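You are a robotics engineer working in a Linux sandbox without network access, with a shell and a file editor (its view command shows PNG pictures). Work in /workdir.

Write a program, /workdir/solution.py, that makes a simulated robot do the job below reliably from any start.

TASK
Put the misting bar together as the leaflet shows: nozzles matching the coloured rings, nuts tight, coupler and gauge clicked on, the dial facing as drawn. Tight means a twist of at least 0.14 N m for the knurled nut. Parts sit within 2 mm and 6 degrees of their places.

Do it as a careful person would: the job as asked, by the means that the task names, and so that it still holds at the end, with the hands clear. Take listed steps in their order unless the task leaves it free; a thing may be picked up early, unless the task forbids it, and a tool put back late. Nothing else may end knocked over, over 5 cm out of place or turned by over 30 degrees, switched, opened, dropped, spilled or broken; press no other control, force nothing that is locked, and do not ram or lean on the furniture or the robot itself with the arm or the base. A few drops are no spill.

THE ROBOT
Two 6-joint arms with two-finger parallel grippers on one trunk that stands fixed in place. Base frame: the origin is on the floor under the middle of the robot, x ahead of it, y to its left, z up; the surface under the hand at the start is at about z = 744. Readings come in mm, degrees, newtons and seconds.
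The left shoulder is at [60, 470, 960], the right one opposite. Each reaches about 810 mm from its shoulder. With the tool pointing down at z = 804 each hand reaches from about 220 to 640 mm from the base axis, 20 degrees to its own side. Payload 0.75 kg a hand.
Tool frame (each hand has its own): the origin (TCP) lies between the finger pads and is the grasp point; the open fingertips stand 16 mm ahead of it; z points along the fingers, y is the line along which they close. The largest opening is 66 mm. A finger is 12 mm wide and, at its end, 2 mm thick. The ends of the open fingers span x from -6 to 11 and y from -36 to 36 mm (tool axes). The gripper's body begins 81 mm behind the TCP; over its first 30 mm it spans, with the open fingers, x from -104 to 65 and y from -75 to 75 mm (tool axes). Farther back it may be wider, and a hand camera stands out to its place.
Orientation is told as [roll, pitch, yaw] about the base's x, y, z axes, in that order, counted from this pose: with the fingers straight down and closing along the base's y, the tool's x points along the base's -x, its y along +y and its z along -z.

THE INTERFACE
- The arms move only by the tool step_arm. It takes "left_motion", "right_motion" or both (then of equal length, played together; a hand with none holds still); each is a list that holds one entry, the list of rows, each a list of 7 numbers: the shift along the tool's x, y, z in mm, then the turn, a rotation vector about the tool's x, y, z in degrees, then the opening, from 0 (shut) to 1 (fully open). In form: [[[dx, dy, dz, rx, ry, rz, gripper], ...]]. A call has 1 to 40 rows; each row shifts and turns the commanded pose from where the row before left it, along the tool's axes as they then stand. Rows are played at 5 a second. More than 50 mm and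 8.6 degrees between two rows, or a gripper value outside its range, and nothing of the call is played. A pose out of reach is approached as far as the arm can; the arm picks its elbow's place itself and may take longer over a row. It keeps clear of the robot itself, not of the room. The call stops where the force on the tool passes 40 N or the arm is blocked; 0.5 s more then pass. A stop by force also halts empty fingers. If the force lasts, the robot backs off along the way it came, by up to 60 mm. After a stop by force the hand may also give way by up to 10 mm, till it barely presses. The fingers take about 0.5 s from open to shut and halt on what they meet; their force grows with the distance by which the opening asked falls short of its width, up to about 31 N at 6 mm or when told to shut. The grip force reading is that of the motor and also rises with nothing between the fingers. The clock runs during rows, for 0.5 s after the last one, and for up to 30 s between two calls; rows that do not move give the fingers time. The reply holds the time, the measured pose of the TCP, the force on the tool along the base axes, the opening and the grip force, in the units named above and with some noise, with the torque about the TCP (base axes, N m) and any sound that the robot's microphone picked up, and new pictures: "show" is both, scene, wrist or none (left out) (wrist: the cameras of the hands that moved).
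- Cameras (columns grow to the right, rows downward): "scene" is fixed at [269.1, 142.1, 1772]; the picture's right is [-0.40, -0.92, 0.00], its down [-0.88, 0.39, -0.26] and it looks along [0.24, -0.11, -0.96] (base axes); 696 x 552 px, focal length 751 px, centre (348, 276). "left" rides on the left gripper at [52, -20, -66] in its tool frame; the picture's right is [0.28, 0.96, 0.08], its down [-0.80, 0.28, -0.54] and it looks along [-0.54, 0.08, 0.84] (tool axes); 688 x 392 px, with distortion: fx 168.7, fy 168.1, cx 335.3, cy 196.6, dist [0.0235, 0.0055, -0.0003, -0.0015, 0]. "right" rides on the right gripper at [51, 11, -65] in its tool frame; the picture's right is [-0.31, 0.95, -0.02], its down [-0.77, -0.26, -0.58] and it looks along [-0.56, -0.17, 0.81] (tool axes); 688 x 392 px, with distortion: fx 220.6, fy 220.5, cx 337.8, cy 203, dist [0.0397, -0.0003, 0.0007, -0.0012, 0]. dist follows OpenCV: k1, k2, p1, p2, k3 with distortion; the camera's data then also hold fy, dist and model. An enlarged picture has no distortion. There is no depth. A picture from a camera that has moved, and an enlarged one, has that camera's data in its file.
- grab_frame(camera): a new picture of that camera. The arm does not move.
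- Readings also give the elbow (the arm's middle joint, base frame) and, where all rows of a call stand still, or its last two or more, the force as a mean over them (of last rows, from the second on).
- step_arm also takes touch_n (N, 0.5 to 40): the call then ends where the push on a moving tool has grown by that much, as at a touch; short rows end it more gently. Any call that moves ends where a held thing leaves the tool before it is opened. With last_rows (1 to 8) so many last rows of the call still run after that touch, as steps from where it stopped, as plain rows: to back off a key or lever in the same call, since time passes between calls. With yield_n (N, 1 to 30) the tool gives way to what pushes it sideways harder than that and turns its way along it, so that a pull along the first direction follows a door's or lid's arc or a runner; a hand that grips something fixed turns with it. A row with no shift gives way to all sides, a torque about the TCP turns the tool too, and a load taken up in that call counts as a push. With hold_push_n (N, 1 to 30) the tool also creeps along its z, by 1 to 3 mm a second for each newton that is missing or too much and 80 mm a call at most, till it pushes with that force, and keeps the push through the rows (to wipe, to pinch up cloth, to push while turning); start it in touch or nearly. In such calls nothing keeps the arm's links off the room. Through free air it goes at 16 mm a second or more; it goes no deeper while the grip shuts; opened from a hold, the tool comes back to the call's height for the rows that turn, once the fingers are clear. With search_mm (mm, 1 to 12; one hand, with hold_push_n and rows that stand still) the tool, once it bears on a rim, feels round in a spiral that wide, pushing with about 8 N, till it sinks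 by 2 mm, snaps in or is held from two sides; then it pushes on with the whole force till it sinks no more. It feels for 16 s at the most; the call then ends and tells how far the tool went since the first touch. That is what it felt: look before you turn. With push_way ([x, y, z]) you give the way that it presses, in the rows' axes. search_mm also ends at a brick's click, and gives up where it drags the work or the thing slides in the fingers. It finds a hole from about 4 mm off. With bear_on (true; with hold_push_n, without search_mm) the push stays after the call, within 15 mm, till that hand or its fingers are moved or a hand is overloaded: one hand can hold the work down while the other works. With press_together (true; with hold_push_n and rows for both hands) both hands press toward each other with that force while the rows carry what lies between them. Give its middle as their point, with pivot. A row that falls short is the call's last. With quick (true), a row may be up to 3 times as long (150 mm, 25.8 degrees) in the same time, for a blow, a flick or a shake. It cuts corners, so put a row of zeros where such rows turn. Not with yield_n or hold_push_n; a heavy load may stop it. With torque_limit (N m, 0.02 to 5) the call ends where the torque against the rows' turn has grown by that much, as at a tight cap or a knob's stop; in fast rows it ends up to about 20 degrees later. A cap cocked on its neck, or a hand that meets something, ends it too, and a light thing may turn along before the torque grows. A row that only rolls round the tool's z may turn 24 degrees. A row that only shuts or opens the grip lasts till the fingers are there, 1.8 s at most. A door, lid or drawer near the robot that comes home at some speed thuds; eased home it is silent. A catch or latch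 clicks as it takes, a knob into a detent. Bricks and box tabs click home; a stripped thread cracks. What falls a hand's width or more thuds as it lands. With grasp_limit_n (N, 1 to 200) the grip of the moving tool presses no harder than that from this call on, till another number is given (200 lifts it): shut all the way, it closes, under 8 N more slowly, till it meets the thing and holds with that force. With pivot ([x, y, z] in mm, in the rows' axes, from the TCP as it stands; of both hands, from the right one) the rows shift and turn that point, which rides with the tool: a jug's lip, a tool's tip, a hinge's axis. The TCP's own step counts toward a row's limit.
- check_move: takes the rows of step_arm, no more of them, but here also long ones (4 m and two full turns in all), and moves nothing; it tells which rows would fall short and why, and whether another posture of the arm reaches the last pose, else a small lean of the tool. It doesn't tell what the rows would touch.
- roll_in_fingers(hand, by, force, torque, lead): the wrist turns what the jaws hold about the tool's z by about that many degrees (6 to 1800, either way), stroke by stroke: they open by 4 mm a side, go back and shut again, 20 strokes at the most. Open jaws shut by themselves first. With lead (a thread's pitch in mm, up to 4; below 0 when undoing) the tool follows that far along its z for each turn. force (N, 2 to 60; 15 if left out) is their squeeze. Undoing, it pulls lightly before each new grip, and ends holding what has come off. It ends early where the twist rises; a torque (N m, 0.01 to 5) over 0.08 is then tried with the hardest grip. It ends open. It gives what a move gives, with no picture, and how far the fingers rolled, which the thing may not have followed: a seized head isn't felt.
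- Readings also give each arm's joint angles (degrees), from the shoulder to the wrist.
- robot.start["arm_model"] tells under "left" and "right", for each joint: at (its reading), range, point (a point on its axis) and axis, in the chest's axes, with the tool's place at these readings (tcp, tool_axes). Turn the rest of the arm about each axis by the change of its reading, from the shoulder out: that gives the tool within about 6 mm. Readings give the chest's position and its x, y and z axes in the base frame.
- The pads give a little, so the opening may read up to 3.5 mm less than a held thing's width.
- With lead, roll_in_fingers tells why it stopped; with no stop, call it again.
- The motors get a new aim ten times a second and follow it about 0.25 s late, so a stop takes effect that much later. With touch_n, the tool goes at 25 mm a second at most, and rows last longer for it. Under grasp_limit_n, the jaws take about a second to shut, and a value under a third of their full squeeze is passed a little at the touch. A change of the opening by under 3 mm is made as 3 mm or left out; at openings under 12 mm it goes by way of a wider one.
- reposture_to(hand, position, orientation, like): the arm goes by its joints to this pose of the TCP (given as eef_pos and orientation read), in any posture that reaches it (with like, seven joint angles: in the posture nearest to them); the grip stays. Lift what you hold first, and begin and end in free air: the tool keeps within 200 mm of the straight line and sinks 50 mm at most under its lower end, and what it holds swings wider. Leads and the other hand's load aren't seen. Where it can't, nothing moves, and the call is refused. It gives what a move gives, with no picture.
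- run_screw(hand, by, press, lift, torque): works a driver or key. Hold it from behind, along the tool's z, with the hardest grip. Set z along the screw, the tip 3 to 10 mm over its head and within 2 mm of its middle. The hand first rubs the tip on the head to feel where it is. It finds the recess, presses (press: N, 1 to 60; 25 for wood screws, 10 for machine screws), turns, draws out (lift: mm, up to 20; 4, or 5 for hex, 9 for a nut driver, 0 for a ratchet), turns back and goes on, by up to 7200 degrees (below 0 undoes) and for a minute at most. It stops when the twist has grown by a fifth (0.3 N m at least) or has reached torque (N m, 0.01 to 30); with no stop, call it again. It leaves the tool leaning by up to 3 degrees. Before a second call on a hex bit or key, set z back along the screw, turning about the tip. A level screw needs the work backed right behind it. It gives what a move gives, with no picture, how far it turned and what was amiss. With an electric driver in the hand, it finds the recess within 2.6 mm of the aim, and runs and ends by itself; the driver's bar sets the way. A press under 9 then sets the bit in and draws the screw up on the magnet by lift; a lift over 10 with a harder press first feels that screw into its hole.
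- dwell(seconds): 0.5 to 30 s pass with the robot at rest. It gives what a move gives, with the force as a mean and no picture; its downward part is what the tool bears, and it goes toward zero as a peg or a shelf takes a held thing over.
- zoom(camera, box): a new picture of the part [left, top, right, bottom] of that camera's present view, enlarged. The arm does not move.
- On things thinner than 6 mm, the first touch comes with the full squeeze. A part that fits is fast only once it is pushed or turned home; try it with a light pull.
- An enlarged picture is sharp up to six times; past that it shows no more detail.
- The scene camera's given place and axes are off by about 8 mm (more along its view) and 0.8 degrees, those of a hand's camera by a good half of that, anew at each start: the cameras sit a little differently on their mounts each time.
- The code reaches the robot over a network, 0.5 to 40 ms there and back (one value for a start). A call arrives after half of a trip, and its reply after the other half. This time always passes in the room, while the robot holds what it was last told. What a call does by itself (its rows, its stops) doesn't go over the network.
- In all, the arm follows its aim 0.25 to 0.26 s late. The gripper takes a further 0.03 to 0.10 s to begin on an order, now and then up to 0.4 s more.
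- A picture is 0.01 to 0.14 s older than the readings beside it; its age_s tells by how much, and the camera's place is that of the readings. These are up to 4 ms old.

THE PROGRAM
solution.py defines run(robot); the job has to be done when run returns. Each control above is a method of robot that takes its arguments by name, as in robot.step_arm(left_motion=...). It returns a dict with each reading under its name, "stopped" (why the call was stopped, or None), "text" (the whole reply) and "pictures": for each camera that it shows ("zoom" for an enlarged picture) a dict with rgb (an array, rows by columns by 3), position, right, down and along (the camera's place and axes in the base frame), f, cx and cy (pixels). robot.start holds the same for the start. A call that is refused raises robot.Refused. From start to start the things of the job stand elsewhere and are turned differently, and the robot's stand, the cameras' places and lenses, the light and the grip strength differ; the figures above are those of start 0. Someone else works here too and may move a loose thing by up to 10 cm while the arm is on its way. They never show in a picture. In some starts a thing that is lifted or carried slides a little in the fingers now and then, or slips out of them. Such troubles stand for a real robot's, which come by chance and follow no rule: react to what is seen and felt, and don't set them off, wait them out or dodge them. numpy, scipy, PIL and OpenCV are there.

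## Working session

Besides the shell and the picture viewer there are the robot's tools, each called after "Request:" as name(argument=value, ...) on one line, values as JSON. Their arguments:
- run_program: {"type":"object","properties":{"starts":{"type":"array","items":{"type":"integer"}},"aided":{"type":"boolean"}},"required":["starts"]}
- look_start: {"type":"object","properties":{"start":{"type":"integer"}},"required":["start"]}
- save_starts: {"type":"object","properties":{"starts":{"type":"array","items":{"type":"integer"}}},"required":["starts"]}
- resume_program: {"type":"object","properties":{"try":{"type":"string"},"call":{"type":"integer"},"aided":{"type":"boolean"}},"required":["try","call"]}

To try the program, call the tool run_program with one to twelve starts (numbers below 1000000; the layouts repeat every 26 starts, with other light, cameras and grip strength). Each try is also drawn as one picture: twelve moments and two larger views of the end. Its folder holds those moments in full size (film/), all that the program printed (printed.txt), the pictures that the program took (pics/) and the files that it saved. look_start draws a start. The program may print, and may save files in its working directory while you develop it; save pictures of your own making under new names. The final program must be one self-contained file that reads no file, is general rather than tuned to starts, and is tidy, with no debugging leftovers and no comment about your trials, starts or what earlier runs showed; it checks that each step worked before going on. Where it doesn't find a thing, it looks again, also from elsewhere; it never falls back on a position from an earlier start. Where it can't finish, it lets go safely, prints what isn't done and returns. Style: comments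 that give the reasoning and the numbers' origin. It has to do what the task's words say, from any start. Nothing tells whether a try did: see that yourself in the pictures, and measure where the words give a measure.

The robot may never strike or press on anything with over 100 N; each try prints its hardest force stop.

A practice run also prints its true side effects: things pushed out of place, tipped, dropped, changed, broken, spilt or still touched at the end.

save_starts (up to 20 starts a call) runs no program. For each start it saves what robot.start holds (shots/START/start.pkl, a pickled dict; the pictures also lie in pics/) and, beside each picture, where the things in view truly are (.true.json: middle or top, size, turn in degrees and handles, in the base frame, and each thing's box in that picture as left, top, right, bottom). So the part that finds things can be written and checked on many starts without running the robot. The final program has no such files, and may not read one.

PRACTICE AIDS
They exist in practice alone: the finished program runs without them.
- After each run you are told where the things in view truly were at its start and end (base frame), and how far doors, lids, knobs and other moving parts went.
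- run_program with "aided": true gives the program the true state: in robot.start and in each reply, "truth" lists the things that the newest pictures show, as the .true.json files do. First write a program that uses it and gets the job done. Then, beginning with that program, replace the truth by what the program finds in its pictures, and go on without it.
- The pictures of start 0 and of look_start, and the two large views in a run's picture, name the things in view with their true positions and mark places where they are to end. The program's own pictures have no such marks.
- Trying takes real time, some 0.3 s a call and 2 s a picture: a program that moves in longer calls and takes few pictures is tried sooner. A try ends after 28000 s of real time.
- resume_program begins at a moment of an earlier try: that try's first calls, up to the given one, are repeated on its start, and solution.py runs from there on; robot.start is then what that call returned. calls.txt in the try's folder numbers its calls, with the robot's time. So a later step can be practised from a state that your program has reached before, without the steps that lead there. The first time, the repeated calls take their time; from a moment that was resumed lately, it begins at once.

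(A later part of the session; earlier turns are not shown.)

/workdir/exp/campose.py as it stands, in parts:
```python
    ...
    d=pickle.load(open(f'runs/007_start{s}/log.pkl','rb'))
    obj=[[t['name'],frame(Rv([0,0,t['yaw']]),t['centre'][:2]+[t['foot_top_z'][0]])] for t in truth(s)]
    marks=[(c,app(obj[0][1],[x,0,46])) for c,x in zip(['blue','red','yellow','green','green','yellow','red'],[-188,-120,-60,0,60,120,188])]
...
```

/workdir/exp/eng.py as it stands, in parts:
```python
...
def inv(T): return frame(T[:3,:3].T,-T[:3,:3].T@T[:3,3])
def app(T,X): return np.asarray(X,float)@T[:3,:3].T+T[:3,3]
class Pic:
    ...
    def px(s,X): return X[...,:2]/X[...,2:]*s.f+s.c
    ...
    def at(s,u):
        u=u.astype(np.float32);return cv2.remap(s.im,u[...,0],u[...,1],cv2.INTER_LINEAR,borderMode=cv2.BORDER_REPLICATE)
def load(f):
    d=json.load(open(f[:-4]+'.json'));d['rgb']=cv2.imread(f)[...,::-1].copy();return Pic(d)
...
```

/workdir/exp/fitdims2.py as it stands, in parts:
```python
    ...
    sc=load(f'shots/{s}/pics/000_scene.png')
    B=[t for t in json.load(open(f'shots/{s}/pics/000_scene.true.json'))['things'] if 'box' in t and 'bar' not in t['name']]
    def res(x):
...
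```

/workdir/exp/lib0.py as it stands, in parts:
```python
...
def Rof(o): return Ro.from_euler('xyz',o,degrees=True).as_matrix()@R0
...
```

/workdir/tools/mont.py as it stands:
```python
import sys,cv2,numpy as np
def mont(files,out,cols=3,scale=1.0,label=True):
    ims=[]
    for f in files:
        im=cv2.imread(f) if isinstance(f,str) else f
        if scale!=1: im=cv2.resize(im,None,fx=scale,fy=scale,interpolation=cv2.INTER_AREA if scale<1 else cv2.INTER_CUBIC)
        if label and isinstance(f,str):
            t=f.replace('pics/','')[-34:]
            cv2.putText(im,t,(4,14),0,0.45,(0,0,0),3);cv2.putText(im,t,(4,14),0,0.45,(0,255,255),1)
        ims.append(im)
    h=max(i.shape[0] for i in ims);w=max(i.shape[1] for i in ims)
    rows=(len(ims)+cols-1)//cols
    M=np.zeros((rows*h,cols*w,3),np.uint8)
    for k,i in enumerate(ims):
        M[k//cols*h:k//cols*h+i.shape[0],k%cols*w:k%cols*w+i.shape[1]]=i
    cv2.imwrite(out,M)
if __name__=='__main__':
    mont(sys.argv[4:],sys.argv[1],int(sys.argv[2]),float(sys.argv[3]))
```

View /workdir/v/a.png

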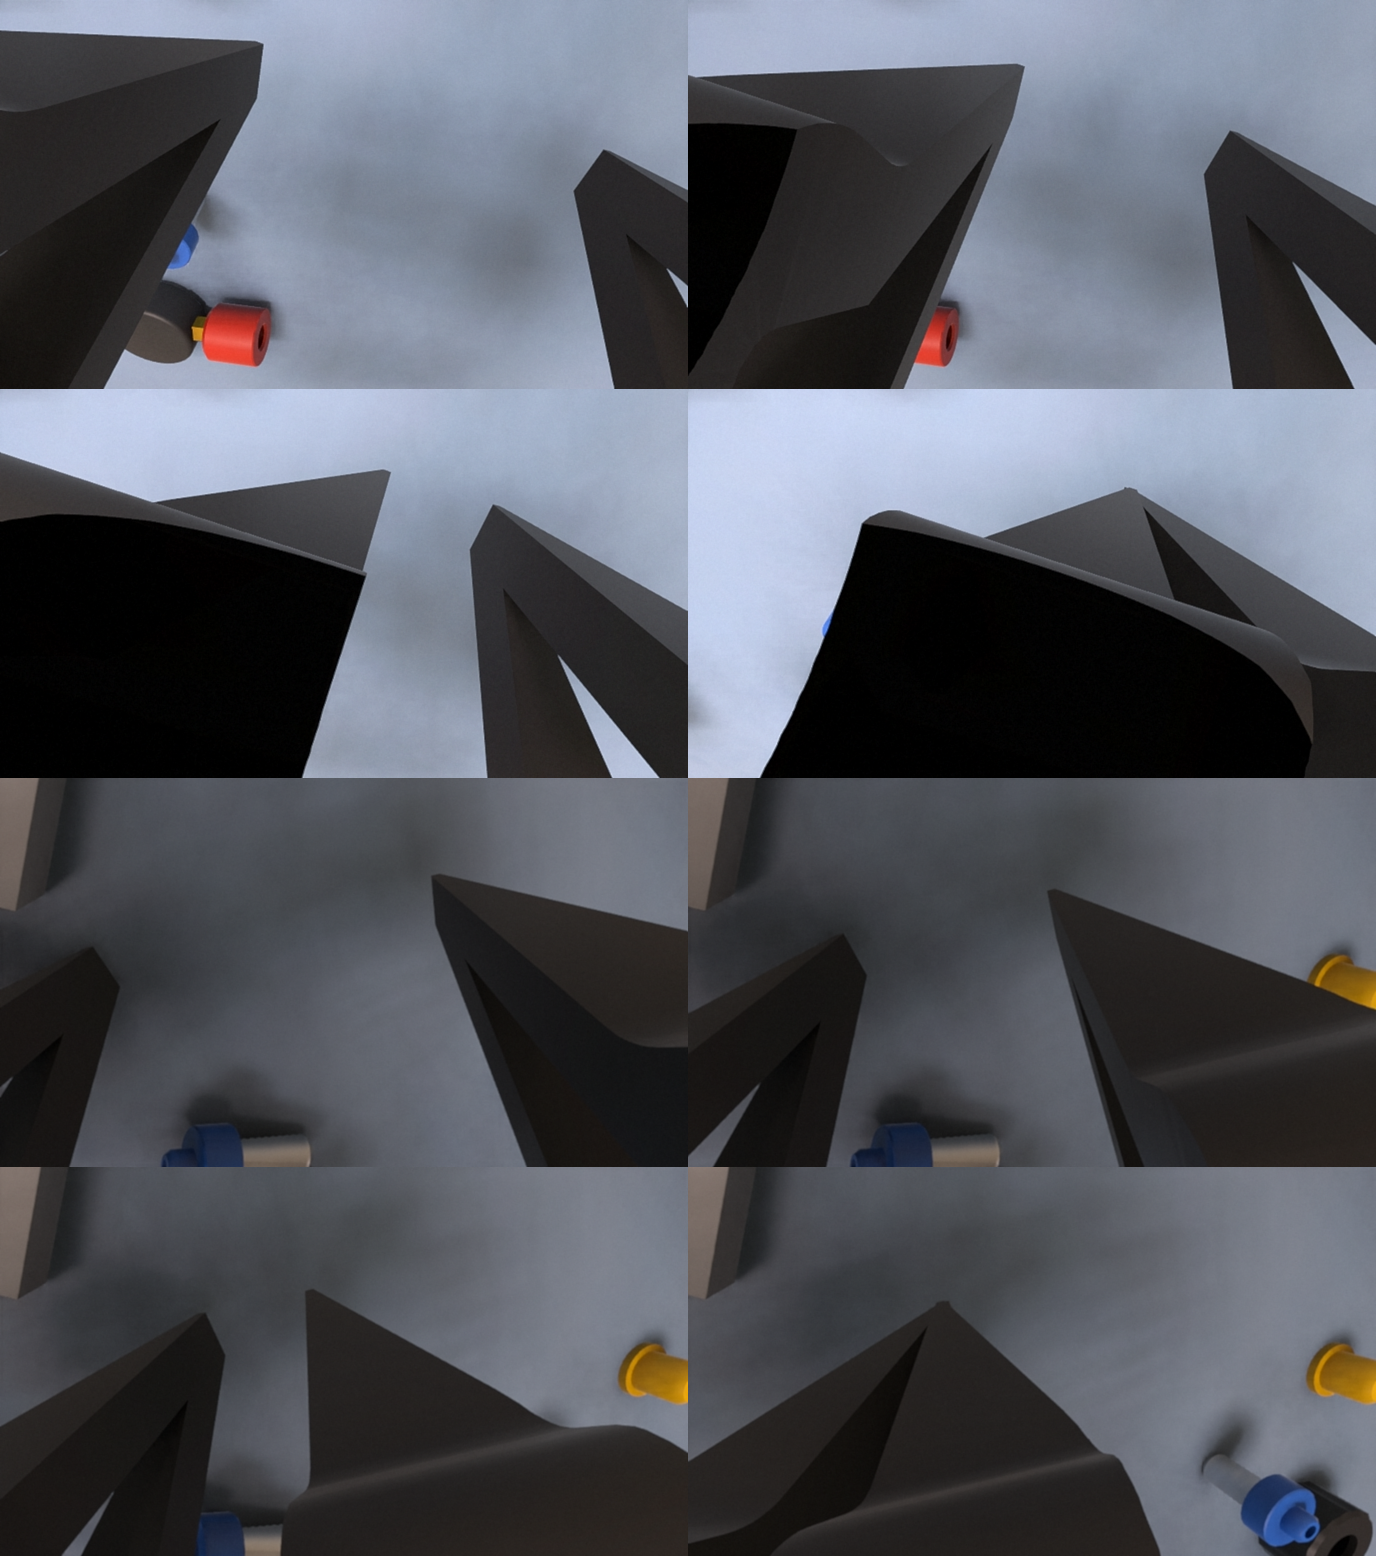

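```bash
cd /workdir && ls runs/013_start27 runs/013_start27/pics | head -20; python3 - <<'E'
import sys,json,glob,os;sys.path.insert(0,'exp');sys.path.insert(0,'tools')
from eng import *
from mont import mont
L=[]
for s in range(26):
    f=glob.glob(f'shots/{s}/pics/*scene.png')[0];p=load(f);t=json.load(open(f[:-4]+'.true.json'))['things'];z=t[0]['foot_top_z'][0]
    X,Y=np.meshgrid(np.arange(1000,150,-4.5),np.arange(750,-750,-4.5),indexing='ij')
    im=p.at(p.px(app(inv(p.T),np.stack([X,Y,0*X+z],-1))))[...,::-1].astype(np.uint8).copy()
    for sg in(1,-1): cv2.circle(im,(int((750-sg*470)/4.5),int((1000-60)/4.5)),int(590/4.5),(0,255,255),1)
    cv2.putText(im,str(s),(3,15),0,.5,(0,255,0),2);L.append(im)
os.remove('v/a.png');mont(L,'v/a.png',5,1)
E
```

```text
runs/013_start27:
calls.txt
film
film.png
pics
printed.txt
ramps.pkl
solution.py

runs/013_start27/pics:
000_left.json
000_left.png
000_right.json
000_right.png
000_scene.json
000_scene.png
```

View /workdir/v/a.png

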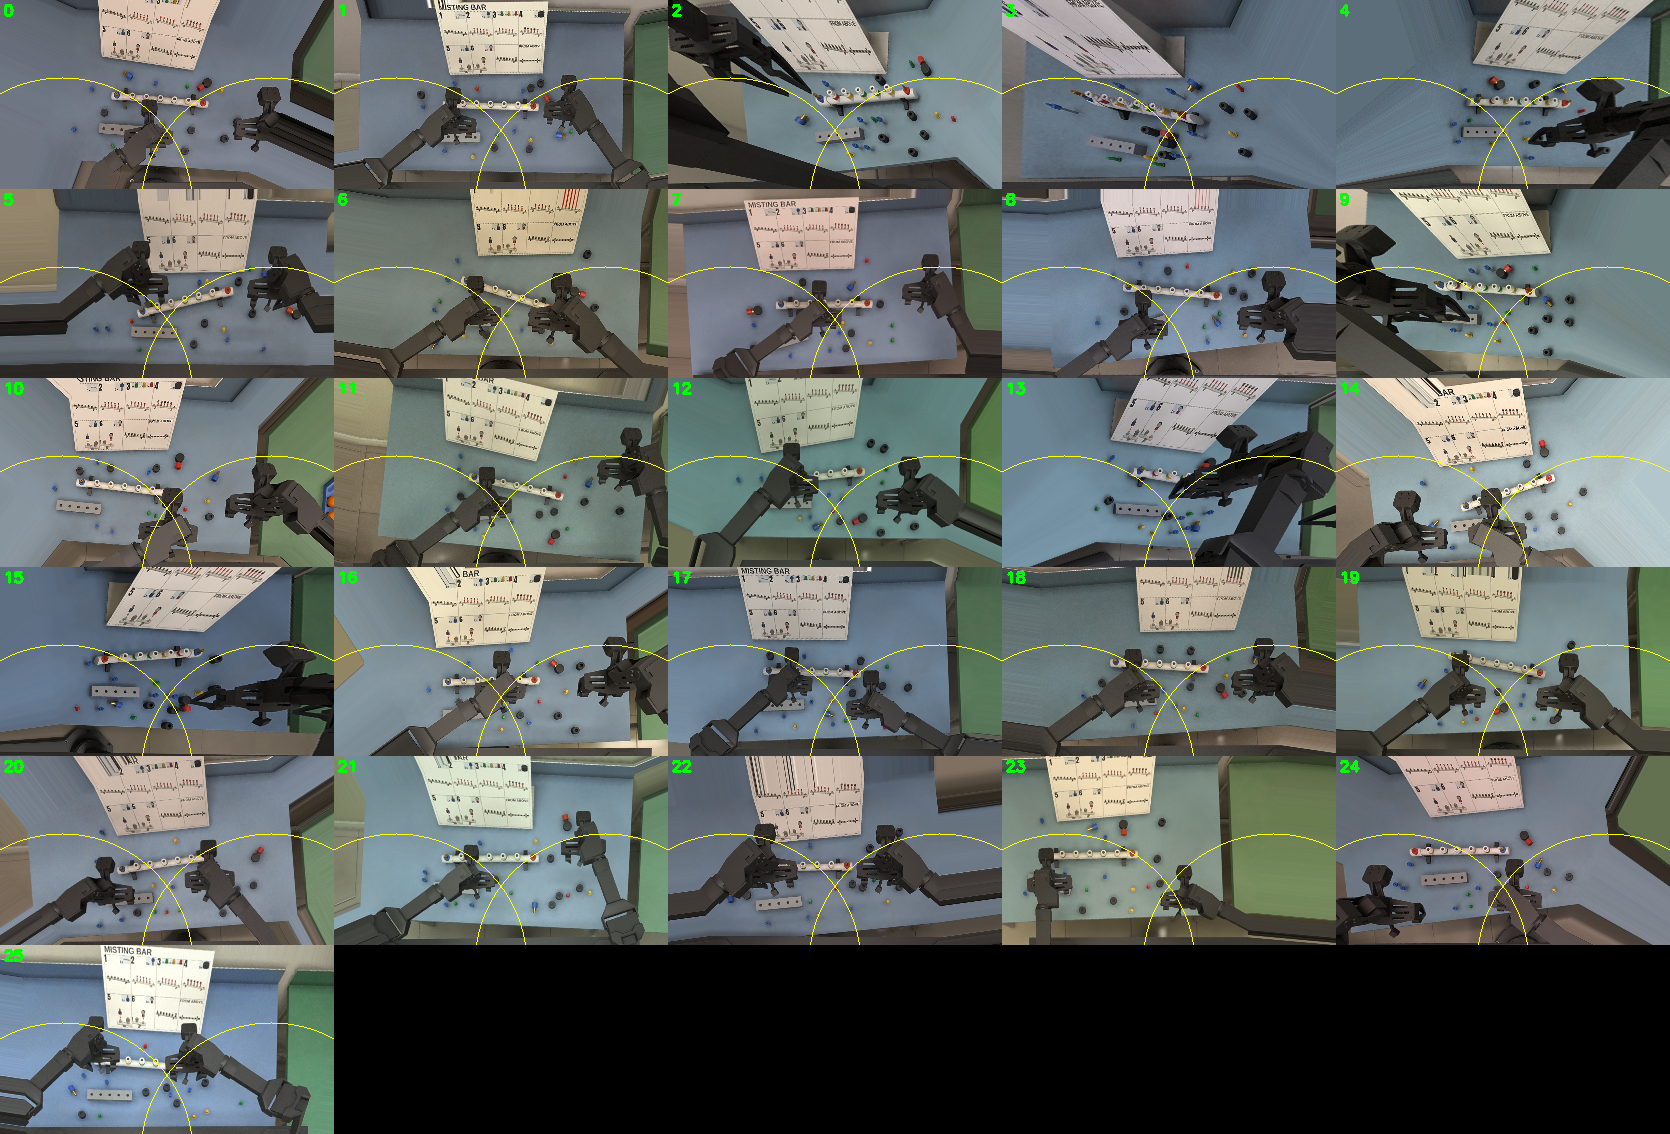

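Request:
save_starts(starts=[26,27,28,52,53,54,41,50])

```text
shots/26: start.pkl, pics/000_scene.true.json, pics/000_right.true.json, pics/000_left.true.json
shots/27: start.pkl, pics/000_scene.true.json, pics/000_right.true.json, pics/000_left.true.json
shots/28: start.pkl, pics/000_scene.true.json, pics/000_right.true.json, pics/000_left.true.json
shots/52: start.pkl, pics/000_scene.true.json, pics/000_right.true.json, pics/000_left.true.json
shots/53: start.pkl, pics/000_scene.true.json, pics/000_right.true.json, pics/000_left.true.json
shots/54: start.pkl, pics/000_scene.true.json, pics/000_right.true.json, pics/000_left.true.json
shots/41: start.pkl, pics/000_scene.true.json, pics/000_right.true.json, pics/000_left.true.json
shots/50: start.pkl, pics/000_scene.true.json, pics/000_right.true.json, pics/000_left.true.json
```

```bash
cd /workdir && python3 - <<'E'
import sys,json,glob,os;sys.path.insert(0,'exp');sys.path.insert(0,'tools')
from eng import *
from mont import mont
L=[]
for s in (0,26,52,1,27,53,2,28,54,15,41,50):
    f=glob.glob(f'shots/{s}/pics/*scene.png')[0];p=load(f);t=json.load(open(f[:-4]+'.true.json'))['things'];z=t[0]['foot_top_z'][0]
    print(s,t[0]['centre'],t[0]['yaw'],p.T[:3,3])
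    X,Y=np.meshgrid(np.arange(900,150,-2.5),np.arange(650,-650,-2.5),indexing='ij')
    im=p.at(p.px(app(inv(p.T),np.stack([X,Y,0*X+z],-1))))[...,::-1].astype(np.uint8).copy()
    for sg in(1,-1): cv2.circle(im,(int((650-sg*470)/2.5),int((900-60)/2.5)),int(590/2.5),(0,255,255),1)
    cv2.putText(im,str(s),(3,15),0,.5,(0,255,0),2);L.append(im)
os.remove('v/a.png');mont(L,'v/a.png',3,1)
E
```

```text
0 [537.0, 41.0, 776.0] -95.0 [ 269.1  142.1 1772. ]
26 [484.0, -5.0, 767.0] -95.0 [ 172.2  139.2 1746.9]
52 [537.0, 41.0, 778.0] -95.0 [ 297.9  143.9 1779.5]
1 [521.0, 30.0, 779.0] -91.0 [  65.8  -70.9 2128.8]
27 [521.0, 30.0, 769.0] -91.0 [ 197.9  -30.4 1791.8]
53 [521.0, 30.0, 775.0] -91.0 [  62.7  111.7 1755.5]
2 [557.0, -164.0, 779.0] -86.0 [ -32.9 -833.3 1385.7]
28 [493.0, -19.0, 763.0] -86.0 [ 113.9  453.9 1633.7]
54 [557.0, -164.0, 777.0] -86.0 [ 251.1 -201.4 1821.7]
15 [585.0, 147.0, 776.0] 94.0 [ 328.5  775.  1464.3]
41 [585.0, 147.0, 775.0] 94.0 [  47.7  975.9 1679.1]
50 [576.0, 168.0, 779.0] 91.0 [ 109.8  -21.4 2113.4]
```

View /workdir/v/a.png

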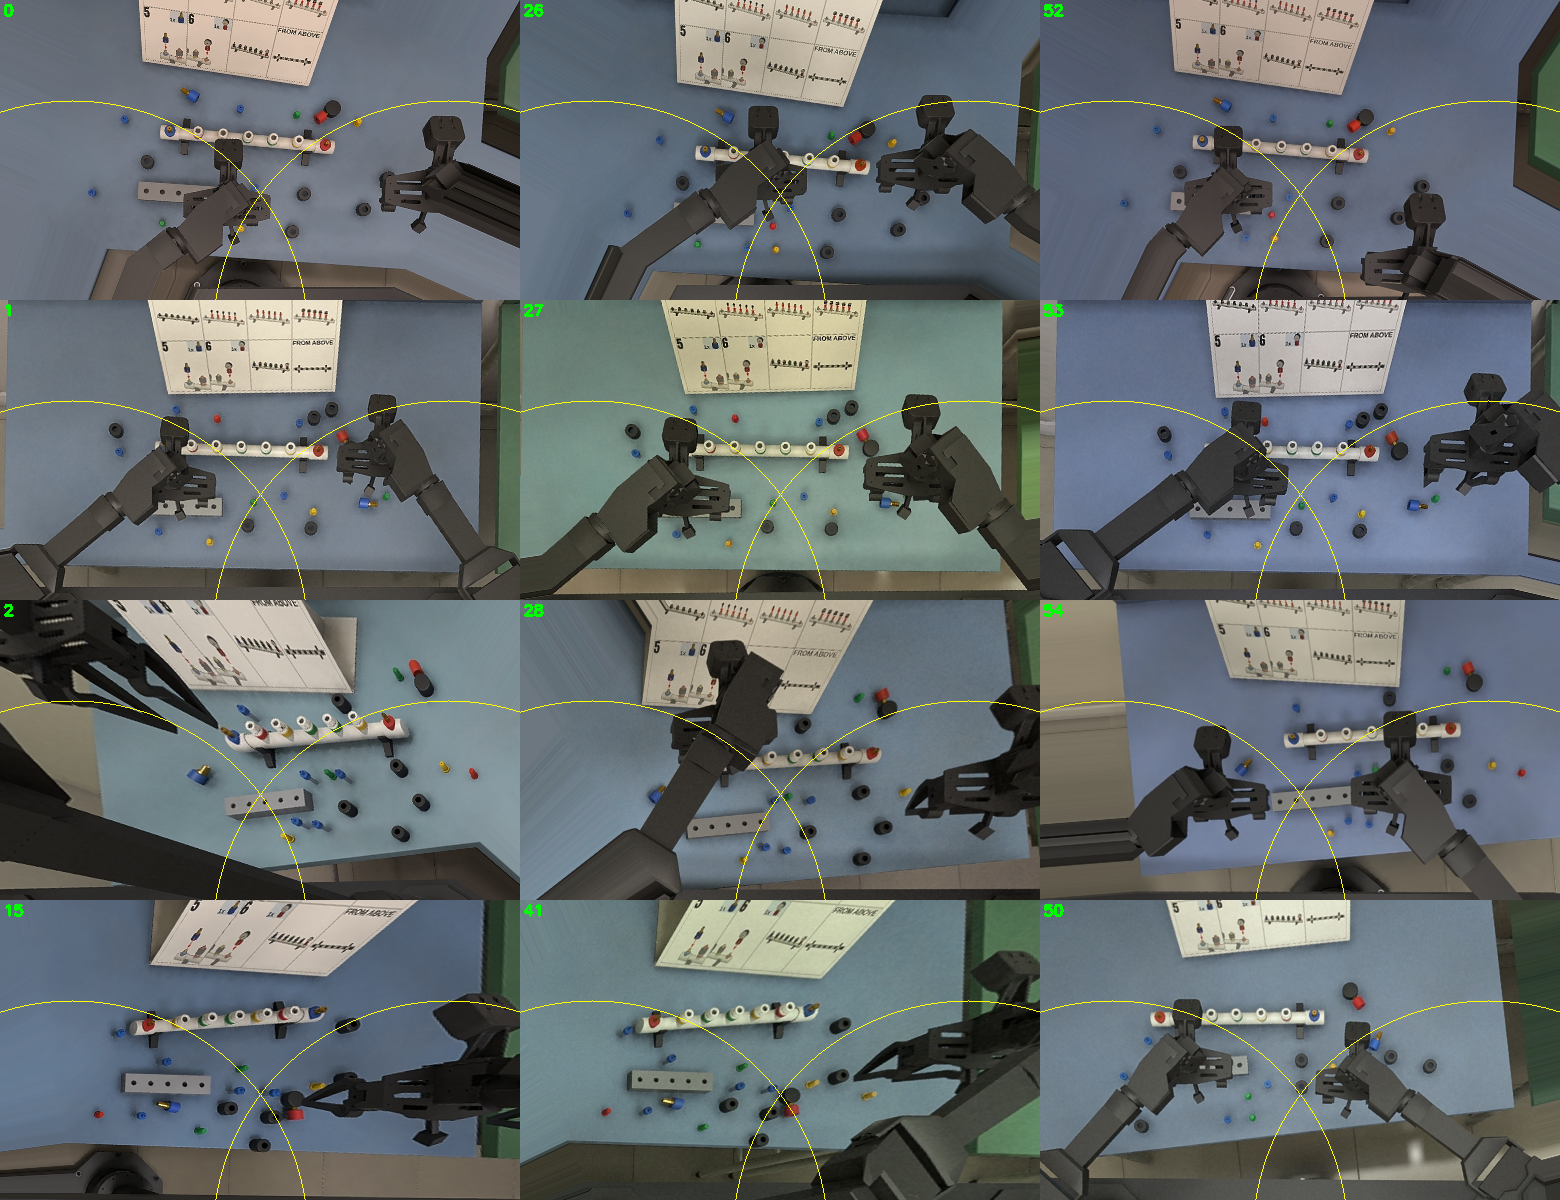

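```bash
cd /workdir && mkdir -p src
python3 - <<'E'
import pickle,numpy as np
np.set_printoptions(precision=4,suppress=True,linewidth=200)
for s in (0,28):
    st=pickle.load(open(f'/workdir/shots/{s}/start.pkl','rb'))
    print(st.keys() if s==0 else '')
    for h in('left','right'):
        print({k:v for k,v in st['arm_model'][h].items()} if s==0 else '')
        print({k:v for k,v in st['pictures'][h].items() if k!='rgb'})
    print(st['chest position'],st['chest axes'])
d=pickle.load(open('/workdir/runs/007_start7/log.pkl','rb'))
x=d['shots'][23];print({k:v for k,v in x['pic'].items() if k!='rgb'},x['r'].keys())
Q=np.array([pickle.load(open(f'/workdir/shots/{s}/start.pkl','rb'))[h+'_joint angles']+pickle.load(open(f'/workdir/shots/{s}/start.pkl','rb'))[h+'_eef_pos'] for s in range(26) for h in('left','right')]);print(Q.min(0),Q.max(0))
E
```

```text
dict_keys(['stopped', 'text', 'time_s', 'left_eef_pos', 'left_orientation', 'left_wrist_force', 'left_torque', 'left_gripper_width', 'left_grip_force', 'left_joint angles', 'left_elbow', 'right_eef_pos', 'right_orientation', 'right_wrist_force', 'right_torque', 'right_gripper_width', 'right_grip_force', 'right_joint angles', 'right_elbow', 'chest position', 'chest axes', 'pictures', 'arm_model'])
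{'at': [52.55, 20.6, 0.0, 78.03, 0.03, 82.14, 52.41], 'range': [[-175.0, 175.0], [-104.0, 70.0], [0.0, 0.0], [2.0, 178.0], [-175.0, 175.0], [-105.0, 126.0], [-175.0, 175.0]], 'point': [[60.0, 470.0, -48.0], [60.0, 470.0, 0.0], [60.0, 470.0, 0.0], [158.1, 342.0, 259.9], [278.3, 185.0, 229.9], [338.4, 106.5, 214.9], [337.5, 107.6, 110.2]], 'axis': [[0.0, 0.0, -1.0], [0.7939, 0.6081, 0.0], [0.0, 0.0, 0.0], [0.7939, 0.6081, 0.0], [-0.6012, 0.7849, 0.15], [0.7938, 0.6081, -0.0005], [0.0085, -0.0103, 0.9999]], 'slides': [False, False, False, False, False, False, False], 'tcp': [336.8, 108.5, 15.2], 'tool_axes': [[-1.0, 0.0015, 0.0077], [0.0016, 0.9999, 0.0103], [-0.0077, 0.0103, -0.9999]]}
{'position': array([ 286.3,   87.9, 1041.6]), 'right': array([-0.2746,  0.959 , -0.0704]), 'down': array([0.8005, 0.2685, 0.5358]), 'along': array([ 0.5328,  0.0907, -0.8414]), 'f': 168.7, 'cx': 335.3, 'cy': 196.6, 'fy': 168.1, 'dist': array([ 0.0235,  0.0055, -0.0003, -0.0015,  0.    ]), 'model': 'radial', 'age_s': 0.044}
{'at': [40.2, 5.87, 0.0, 87.22, 0.11, 87.61, 40.0], 'range': [[-175.0, 175.0], [-104.0, 70.0], [0.0, 0.0], [2.0, 178.0], [-175.0, 175.0], [-105.0, 126.0], [-175.0, 175.0]], 'point': [[60.0, -470.0, -48.1], [60.0, -470.0, 0.0], [60.0, -470.0, 0.0], [128.7, -412.0, 292.3], [281.2, -283.1, 281.6], [357.5, -218.6, 276.2], [356.4, -219.3, 171.4]], 'axis': [[0.0, 0.0, 1.0], [-0.6454, 0.7638, 0.0], [0.0, 0.0, 0.0], [-0.6454, 0.7638, 0.0], [0.7627, 0.6445, -0.0539], [-0.6453, 0.7639, 0.0019], [-0.0106, -0.0064, -0.9999]], 'slides': [False, False, False, False, False, False, False], 'tcp': [355.5, -219.9, 76.4], 'tool_axes': [[-0.9999, -0.0025, 0.0098], [-0.0025, 1.0, -0.0063], [-0.0098, -0.0064, -0.9999]]}
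{'position': array([ 305.2, -208.2, 1101.7]), 'right': array([0.3096, 0.9508, 0.0073]), 'down': array([ 0.7773, -0.2576,  0.5739]), 'along': array([ 0.5477, -0.172 , -0.8188]), 'f': 220.6, 'cx': 337.8, 'cy': 203.0, 'fy': 220.5, 'dist': array([ 0.0397, -0.0003,  0.0007, -0.0012,  0.    ]), 'model': 'radial', 'age_s': 0.053}
[-0.0, -0.1, 959.9] [[1.0, 0.0002, 0.0], [-0.0002, 1.0, 0.0], [0.0, 0.0, 1.0]]


{'position': array([ 343.9,  241.4, 1078.1]), 'right': array([-0.2107,  0.9775, -0.0093]), 'down': array([0.7399, 0.1657, 0.652 ]), 'along': array([ 0.6388,  0.1306, -0.7582]), 'f': 190.6, 'cx': 364.6, 'cy': 190.4, 'fy': 191.3, 'dist': array([ 0.0303, -0.0037,  0.0013,  0.0007,  0.    ]), 'model': 'radial', 'age_s': 0.035}

{'position': array([ 236.8,  -57. , 1143.1]), 'right': array([ 0.2056,  0.9786, -0.0067]), 'down': array([ 0.8271, -0.1702,  0.5356]), 'along': array([ 0.523 , -0.1157, -0.8444]), 'f': 222.9, 'cx': 356.6, 'cy': 198.0, 'fy': 223.3, 'dist': array([-0.0172, -0.0019, -0.0001, -0.0006,  0.    ]), 'model': 'radial', 'age_s': 0.025}
[-0.1, 0.1, 960.1] [[1.0, 0.0, 0.0], [0.0, 1.0, 0.0], [0.0, 0.0, 1.0]]
{'position': array([287.9, 413.3, 888.5]), 'right': array([-0.2818,  0.9562, -0.0781]), 'down': array([0.7132, 0.2632, 0.6496]), 'along': array([ 0.6418,  0.1275, -0.7562]), 'f': 451.7, 'cx': 358.4, 'cy': 248.5, 'age_s': 0.025} dict_keys(['stopped', 'text', 'time_s', 'left_eef_pos', 'left_orientation', 'left_wrist_force', 'left_mean force', 'left_torque', 'left_gripper_width', 'left_grip_force', 'left_joint angles', 'left_elbow', 'right_eef_pos', 'right_orientation', 'right_wrist_force', 'right_mean force', 'right_torque', 'right_gripper_width', 'right_grip_force', 'right_joint angles', 'right_elbow', "left joints allow a turn about the tool's z of", 'chest position',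 'chest axes', 'truth'])
[  -0.4  -15.8    0.    38.6   -0.1   77.7   -0.6  260.3 -363.8  965.7] [  64.6   41.4    0.   111.8    0.3  100.9   64.6  448.6  471.5 1098.7]
```

```bash
cd /workdir && cat > src/a_geometry.py <<'E'
import itertools

import cv2
import numpy as np
from scipy.spatial import ConvexHull
from scipy.spatial.transform import Rotation

# ----------------------------------------------------------------------------------------------
# Geometry. Lengths are in mm, angles in degrees, poses are 4x4 matrices (or stacks of them).
# ----------------------------------------------------------------------------------------------

RAD = np.pi / 180
UP = np.array([0.0, 0.0, 1.0])
norm = np.linalg.norm


def shift(x=0.0, y=0.0, z=0.0):
    """Pure translation; arrays give a stack of them."""
    offset = np.stack(np.broadcast_arrays(x, y, z), -1)
    pose = np.tile(np.eye(4), offset.shape[:-1] + (1, 1))
    pose[..., :3, 3] = offset
    return pose


def spin(axis, angle):
    """Pure rotation about "x", "y" or "z"; an array of angles gives a stack."""
    angle = np.asarray(angle, float) * RAD
    i, j = {"x": (1, 2), "y": (2, 0), "z": (0, 1)}[axis]
    pose = np.tile(np.eye(4), angle.shape + (1, 1))
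    pose[..., i, i] = pose[..., j, j] = np.cos(angle)
    pose[..., j, i] = np.sin(angle)
    pose[..., i, j] = -np.sin(angle)
    return pose


def frame(axes, origin):
    pose = np.eye(4)
    pose[:3, :3], pose[:3, 3] = axes, origin
    return pose


def inverse(pose):
    return np.linalg.inv(pose)


def apply(pose, points):
    return np.asarray(points, float) @ pose[:3, :3].T + pose[:3, 3]


def turn(vector):
    """Rotation matrix of a rotation vector."""
    return cv2.Rodrigues(np.asarray(vector, float) * RAD)[0]


def turn_vector(axes):
    return Rotation.from_matrix(axes).as_rotvec(degrees=True)


def nudged(pose, by):
    """The pose shifted by by[:3] and turned by by[3:] about its own origin (outer axes)."""
    return frame(turn(by[3:]) @ pose[:3, :3], pose[:3, 3] + by[:3])


def difference(goal, pose):
    """The nudge that takes pose to goal."""
    return np.r_[goal[:3, 3] - pose[:3, 3], turn_vector(goal[:3, :3] @ pose[:3, :3].T)]


def heading(vector):
    return np.arctan2(vector[..., 1], vector[..., 0]) / RAD


def wrap(angle):
    return (angle + 180) % 360 - 180


def angle_between(a, b):
    return np.arctan2(norm(np.cross(a, b)), np.dot(a, b)) / RAD


def aligning(a, b):
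    """Smallest rotation vector that takes direction a to direction b."""
    axis = np.cross(a, b)
    return axis / max(norm(axis), 1e-9) * angle_between(a, b)
E
cat > src/b_shapes.py <<'E'
# ----------------------------------------------------------------------------------------------
# Shapes. Every thing is a few convex, one-coloured pieces. The sizes were measured on enlarged
# pictures. A part's frame has its origin in the middle of its lower end and z along its axis;
# the bar's lies on the table under its middle, with x from the blue end to the red one.
# ----------------------------------------------------------------------------------------------


class Piece:
    def __init__(self, colour, corners):
        self.colour = colour
        self.corners = np.asarray(corners, float)
        self.planes = np.unique(ConvexHull(self.corners).equations.round(4), axis=0)


def lathe(colour, profile, place=np.eye(4), sides=40):
    """Round piece with the given (radius, height) profile."""
    around = np.arange(sides) * 2 * np.pi / sides
    even = 2 / (1 + np.cos(np.pi / sides))  # the polygon then straddles the true circle
    rings = [np.c_[even * r * np.cos(around), even * r * np.sin(around), np.full(sides, z)]
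             for r, z in profile]
    return Piece(colour, apply(place, np.concatenate(rings)))


RING_COLOURS = ("red", "yellow", "green", "green", "yellow")  # leaflet, from the blue end
PORT_X = (-120, -60, 0, 60, 120)
PORT_TOP = 63.75
STUB_X = {"coupler": -188, "gauge": 188}
STUB_TOP = 61.9
COLLAR_TOP = 45.8
TUBE_HEIGHT = 25.8
DIAL_HEIGHT = 49.4


def bar_shape():
    along = shift(z=TUBE_HEIGHT) @ spin("y", 90)
    # The tube is cut into lengths so that those behind a camera can be left out.
    cuts = np.linspace(-170, 170, 9)
    pieces = [lathe("white", [(13.5, a), (13.5, b)], along) for a, b in zip(cuts, cuts[1:])]
    for end in (-1, 1):
        cap = [(15.5, 165.8), (16.5, 166.8), (16.5, 210.5), (15, 212)]
        pieces.append(lathe("white", [(r, end * x) for r, x in cap], along))
        for section in ([(44.75, 0), (44.75, 5.5), (17.8, 11.4)], [(17.8, 0.1), (17.8, 25.5)]):
            pieces.append(Piece("black", [(end * 152 + dx, side * y, z) for y, z in section
                                          for dx in (-8.7, 8.7) for side in (-1, 1)]))
    for x, colour in zip(PORT_X, RING_COLOURS):
        pieces += [lathe("white", [(12.8, TUBE_HEIGHT), (12.8, 51.85), (11.05, 53.9)], shift(x)),
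                   lathe(colour, [(13.33, 42.2), (13.33, 51)], shift(x)),
                   lathe("white", [(11.05, 53.9), (11.05, 62.75), (10.3, PORT_TOP)], shift(x))]
    for kind, colour, r in (("coupler", "blue", 6.7), ("gauge", "red", 4.96)):
        place = shift(STUB_X[kind])
        pieces += [lathe(colour, [(13.4, TUBE_HEIGHT), (13.4, 45.1), (12.7, COLLAR_TOP)], place),
                   lathe("brass", [(r, COLLAR_TOP), (r, 58.7), (r - 1.75, STUB_TOP)], place)]
    return pieces


def socket(colour):
    return lathe(colour, [(12.1, 0), (12.8, 0.7), (12.8, 21.3), (10.6, 23.35)])


SHAPES = {
    "bar": bar_shape(),
    "strainer": [lathe("blue", [(8.92, 22), (8.92, 30.4), (8.42, 30.9)]),
                 lathe("blue", [(3.96, 30.9), (3.96, 35.45), (2.9, 36.9)]),
                 lathe("mesh", [(4.1, 0), (5.1, 1.5), (5.1, 22)])],
    "nut": [lathe("black", [(15.8, 0), (16.2, 1), (16.2, 19.65), (14.6, 21.35)])],
    "coupler": [socket("blue"),
                lathe("brass", [(7.8, 23.35), (7.8, 27.3)]),
                lathe("brass", [(5.65, 27.3), (5.65, 41.2), (4.7, 46.2)])],
    # The dial is the head's face toward -y.
    "gauge": [socket("red"),
              lathe("brass", [(5.3, 23.35), (5.3, 34.4)]),
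              lathe("black", [(18.4, -9.9), (19.4, -8.9), (19.4, 7.8), (17.9, 9.3)],
                    shift(z=DIAL_HEIGHT) @ spin("x", -90))],
    **{colour + " nozzle": [lathe(colour, [(8.96, 0), (8.96, 2.9)]),
                            lathe(colour, [(6.75, 2.9), (6.75, 16.1), (5, 18.9)])]
       for colour in sorted(set(RING_COLOURS))},
}
E
cat > src/c_belief.py <<'E'
# ----------------------------------------------------------------------------------------------
# Belief. The arms read several degrees wrong and the cameras sit some millimetres off, so one
# Kalman filter holds these errors together with the places of all things. A picture that shows
# two things then fixes one against the other, however poorly the camera itself is known.
# ----------------------------------------------------------------------------------------------


class Belief:
    """Mean and covariance of all uncertain quantities."""

    def __init__(self):
        self.mean = np.zeros(0)
        self.cov = np.zeros((0, 0))

    def add(self, spread):
        slot = np.arange(len(spread)) + len(self.mean)
        self.mean = np.pad(self.mean, (0, len(spread)))
        self.cov = np.pad(self.cov, (0, len(spread)))
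        self.blur(slot, spread)
        return slot

    def blur(self, slot, spread):
        self.cov[slot, slot] += np.square(spread)

    def fade(self, slot, spread, keep=0.0):
        """Forget all but the share keep of what is known about these quantities."""
        self.mean[slot] *= keep
        self.cov[slot] *= keep
        self.cov[:, slot] *= keep
        self.blur(slot, np.multiply(spread, np.sqrt(1 - keep ** 2)))


class Node:
    """A frame that rides on a parent frame, with six uncertain offsets from its nominal place."""

    def __init__(self, belief, parent, place, spread):
        self.belief, self.parent, self.place = belief, parent, place
        self.slot = belief.add(spread)

    def parent_pose(self):
        return self.parent.pose() if self.parent else np.eye(4)

    def local(self):
        return nudged(self.place, self.belief.mean[self.slot])

    def pose(self):
        return self.parent_pose() @ self.local()

    def attach(self, parent, place, spread):
        self.parent, self.place = parent, place
        self.belief.fade(self.slot, spread)

    def blur(self, spread):
        self.belief.blur(self.slot, spread)

    def jacobian(self):
        """How the frame moves with each quantity: speed at the base origin, then turn rate."""
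        rates = self.parent.jacobian() if self.parent else np.zeros((6, len(self.belief.mean)))
        outer = self.parent_pose()
        axes, origin = outer[:3, :3], apply(outer, self.local()[:3, 3])
        rates[:3, self.slot[:3]] += axes
        rates[:, self.slot[3:]] += np.r_[np.cross(origin, axes.T).T, axes] * RAD
        return rates


class Thing(Node):
    def __init__(self, kind, parent, place, spread):
        super().__init__(parent.belief, parent, place, spread)
        self.kind = kind

    @property
    def pieces(self):
        return SHAPES[self.kind]

    def corners(self):
        return apply(self.pose(), np.concatenate([piece.corners for piece in self.pieces]))
E
cat > tools/build.py <<'E'
"""python3 tools/build.py [extra.py ...] : src/*.py (+extras) -> solution.py"""
import glob,sys
def text(extra=(),skip=''):
    fs=[f for f in sorted(glob.glob('/workdir/src/*.py')) if f.split('/')[-1][0] not in skip]+list(extra)
    return '\n\n\n'.join(open(f).read().strip('\n') for f in fs)+'\n'
def load(g,skip=''):
    for f in sorted(glob.glob('/workdir/src/*.py')):
        if f.split('/')[-1][0] not in skip: exec(compile(open(f).read(),f,'exec'),g)
if __name__=='__main__': open('/workdir/solution.py','w').write(text(sys.argv[1:]))
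E
python3 - <<'E'
import pickle,cv2,sys,numpy as np,os
sys.path.insert(0,'tools');from mont import mont
sys.path.insert(0,'exp');from eng import *
from lib0 import Rof
L=[]
HE={(5,'right'):(-5.1,-.6,4.5),(7,'left'):(-4.9,-4.1,3),(7,'right'):(-6.7,3.7,7.8),(16,'left'):(2.5,3.4,-2.3)}
for (s,h),e in HE.items():
    d=pickle.load(open(f'runs/007_start{s}/log.pkl','rb'))
    for x in d['shots']:
        w=x['r'][h+'_gripper_width']
        if x['h']==h and x['kind']=='grip' and (w>60 or 15<w<25):
            p=Pic(x['pic']);T=frame(Rof(x['r'][h+'_orientation']),x['r'][h+'_eef_pos']);C=inv(T)@p.T;C[:3,3]+=e;print(s,h,C[:3,3])
            im=(255*(p.im[...,::-1]/255)**.6).astype(np.uint8).copy()
            for sg in(-1,1):
                P=np.array([(-6,0,16),(6,0,16),(20,0,-35),(28,0,-48),(-28,0,-48),(-25,0,-35)],float)+[0,sg*w/2,0]
                u=p.px(app(inv(C),P)).astype(np.int32);cv2.polylines(im,[u],True,(255,0,255),1)
            L.append(im)
os.remove('v/a.png');mont(L,'v/a.png',2,1)
E
```

```text
5 right [ 48.49  11.28 -59.69]
5 right [ 48.28  11.2  -59.94]
7 left [ 38.04 -20.01 -64.96]
7 left [ 38.02 -19.97 -64.88]
7 right [ 44.7   22.38 -58.5 ]
7 right [ 44.8   22.42 -58.46]
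16 left [ 53.88  -6.88 -68.42]
16 left [ 53.88  -7.13 -68.66]
```

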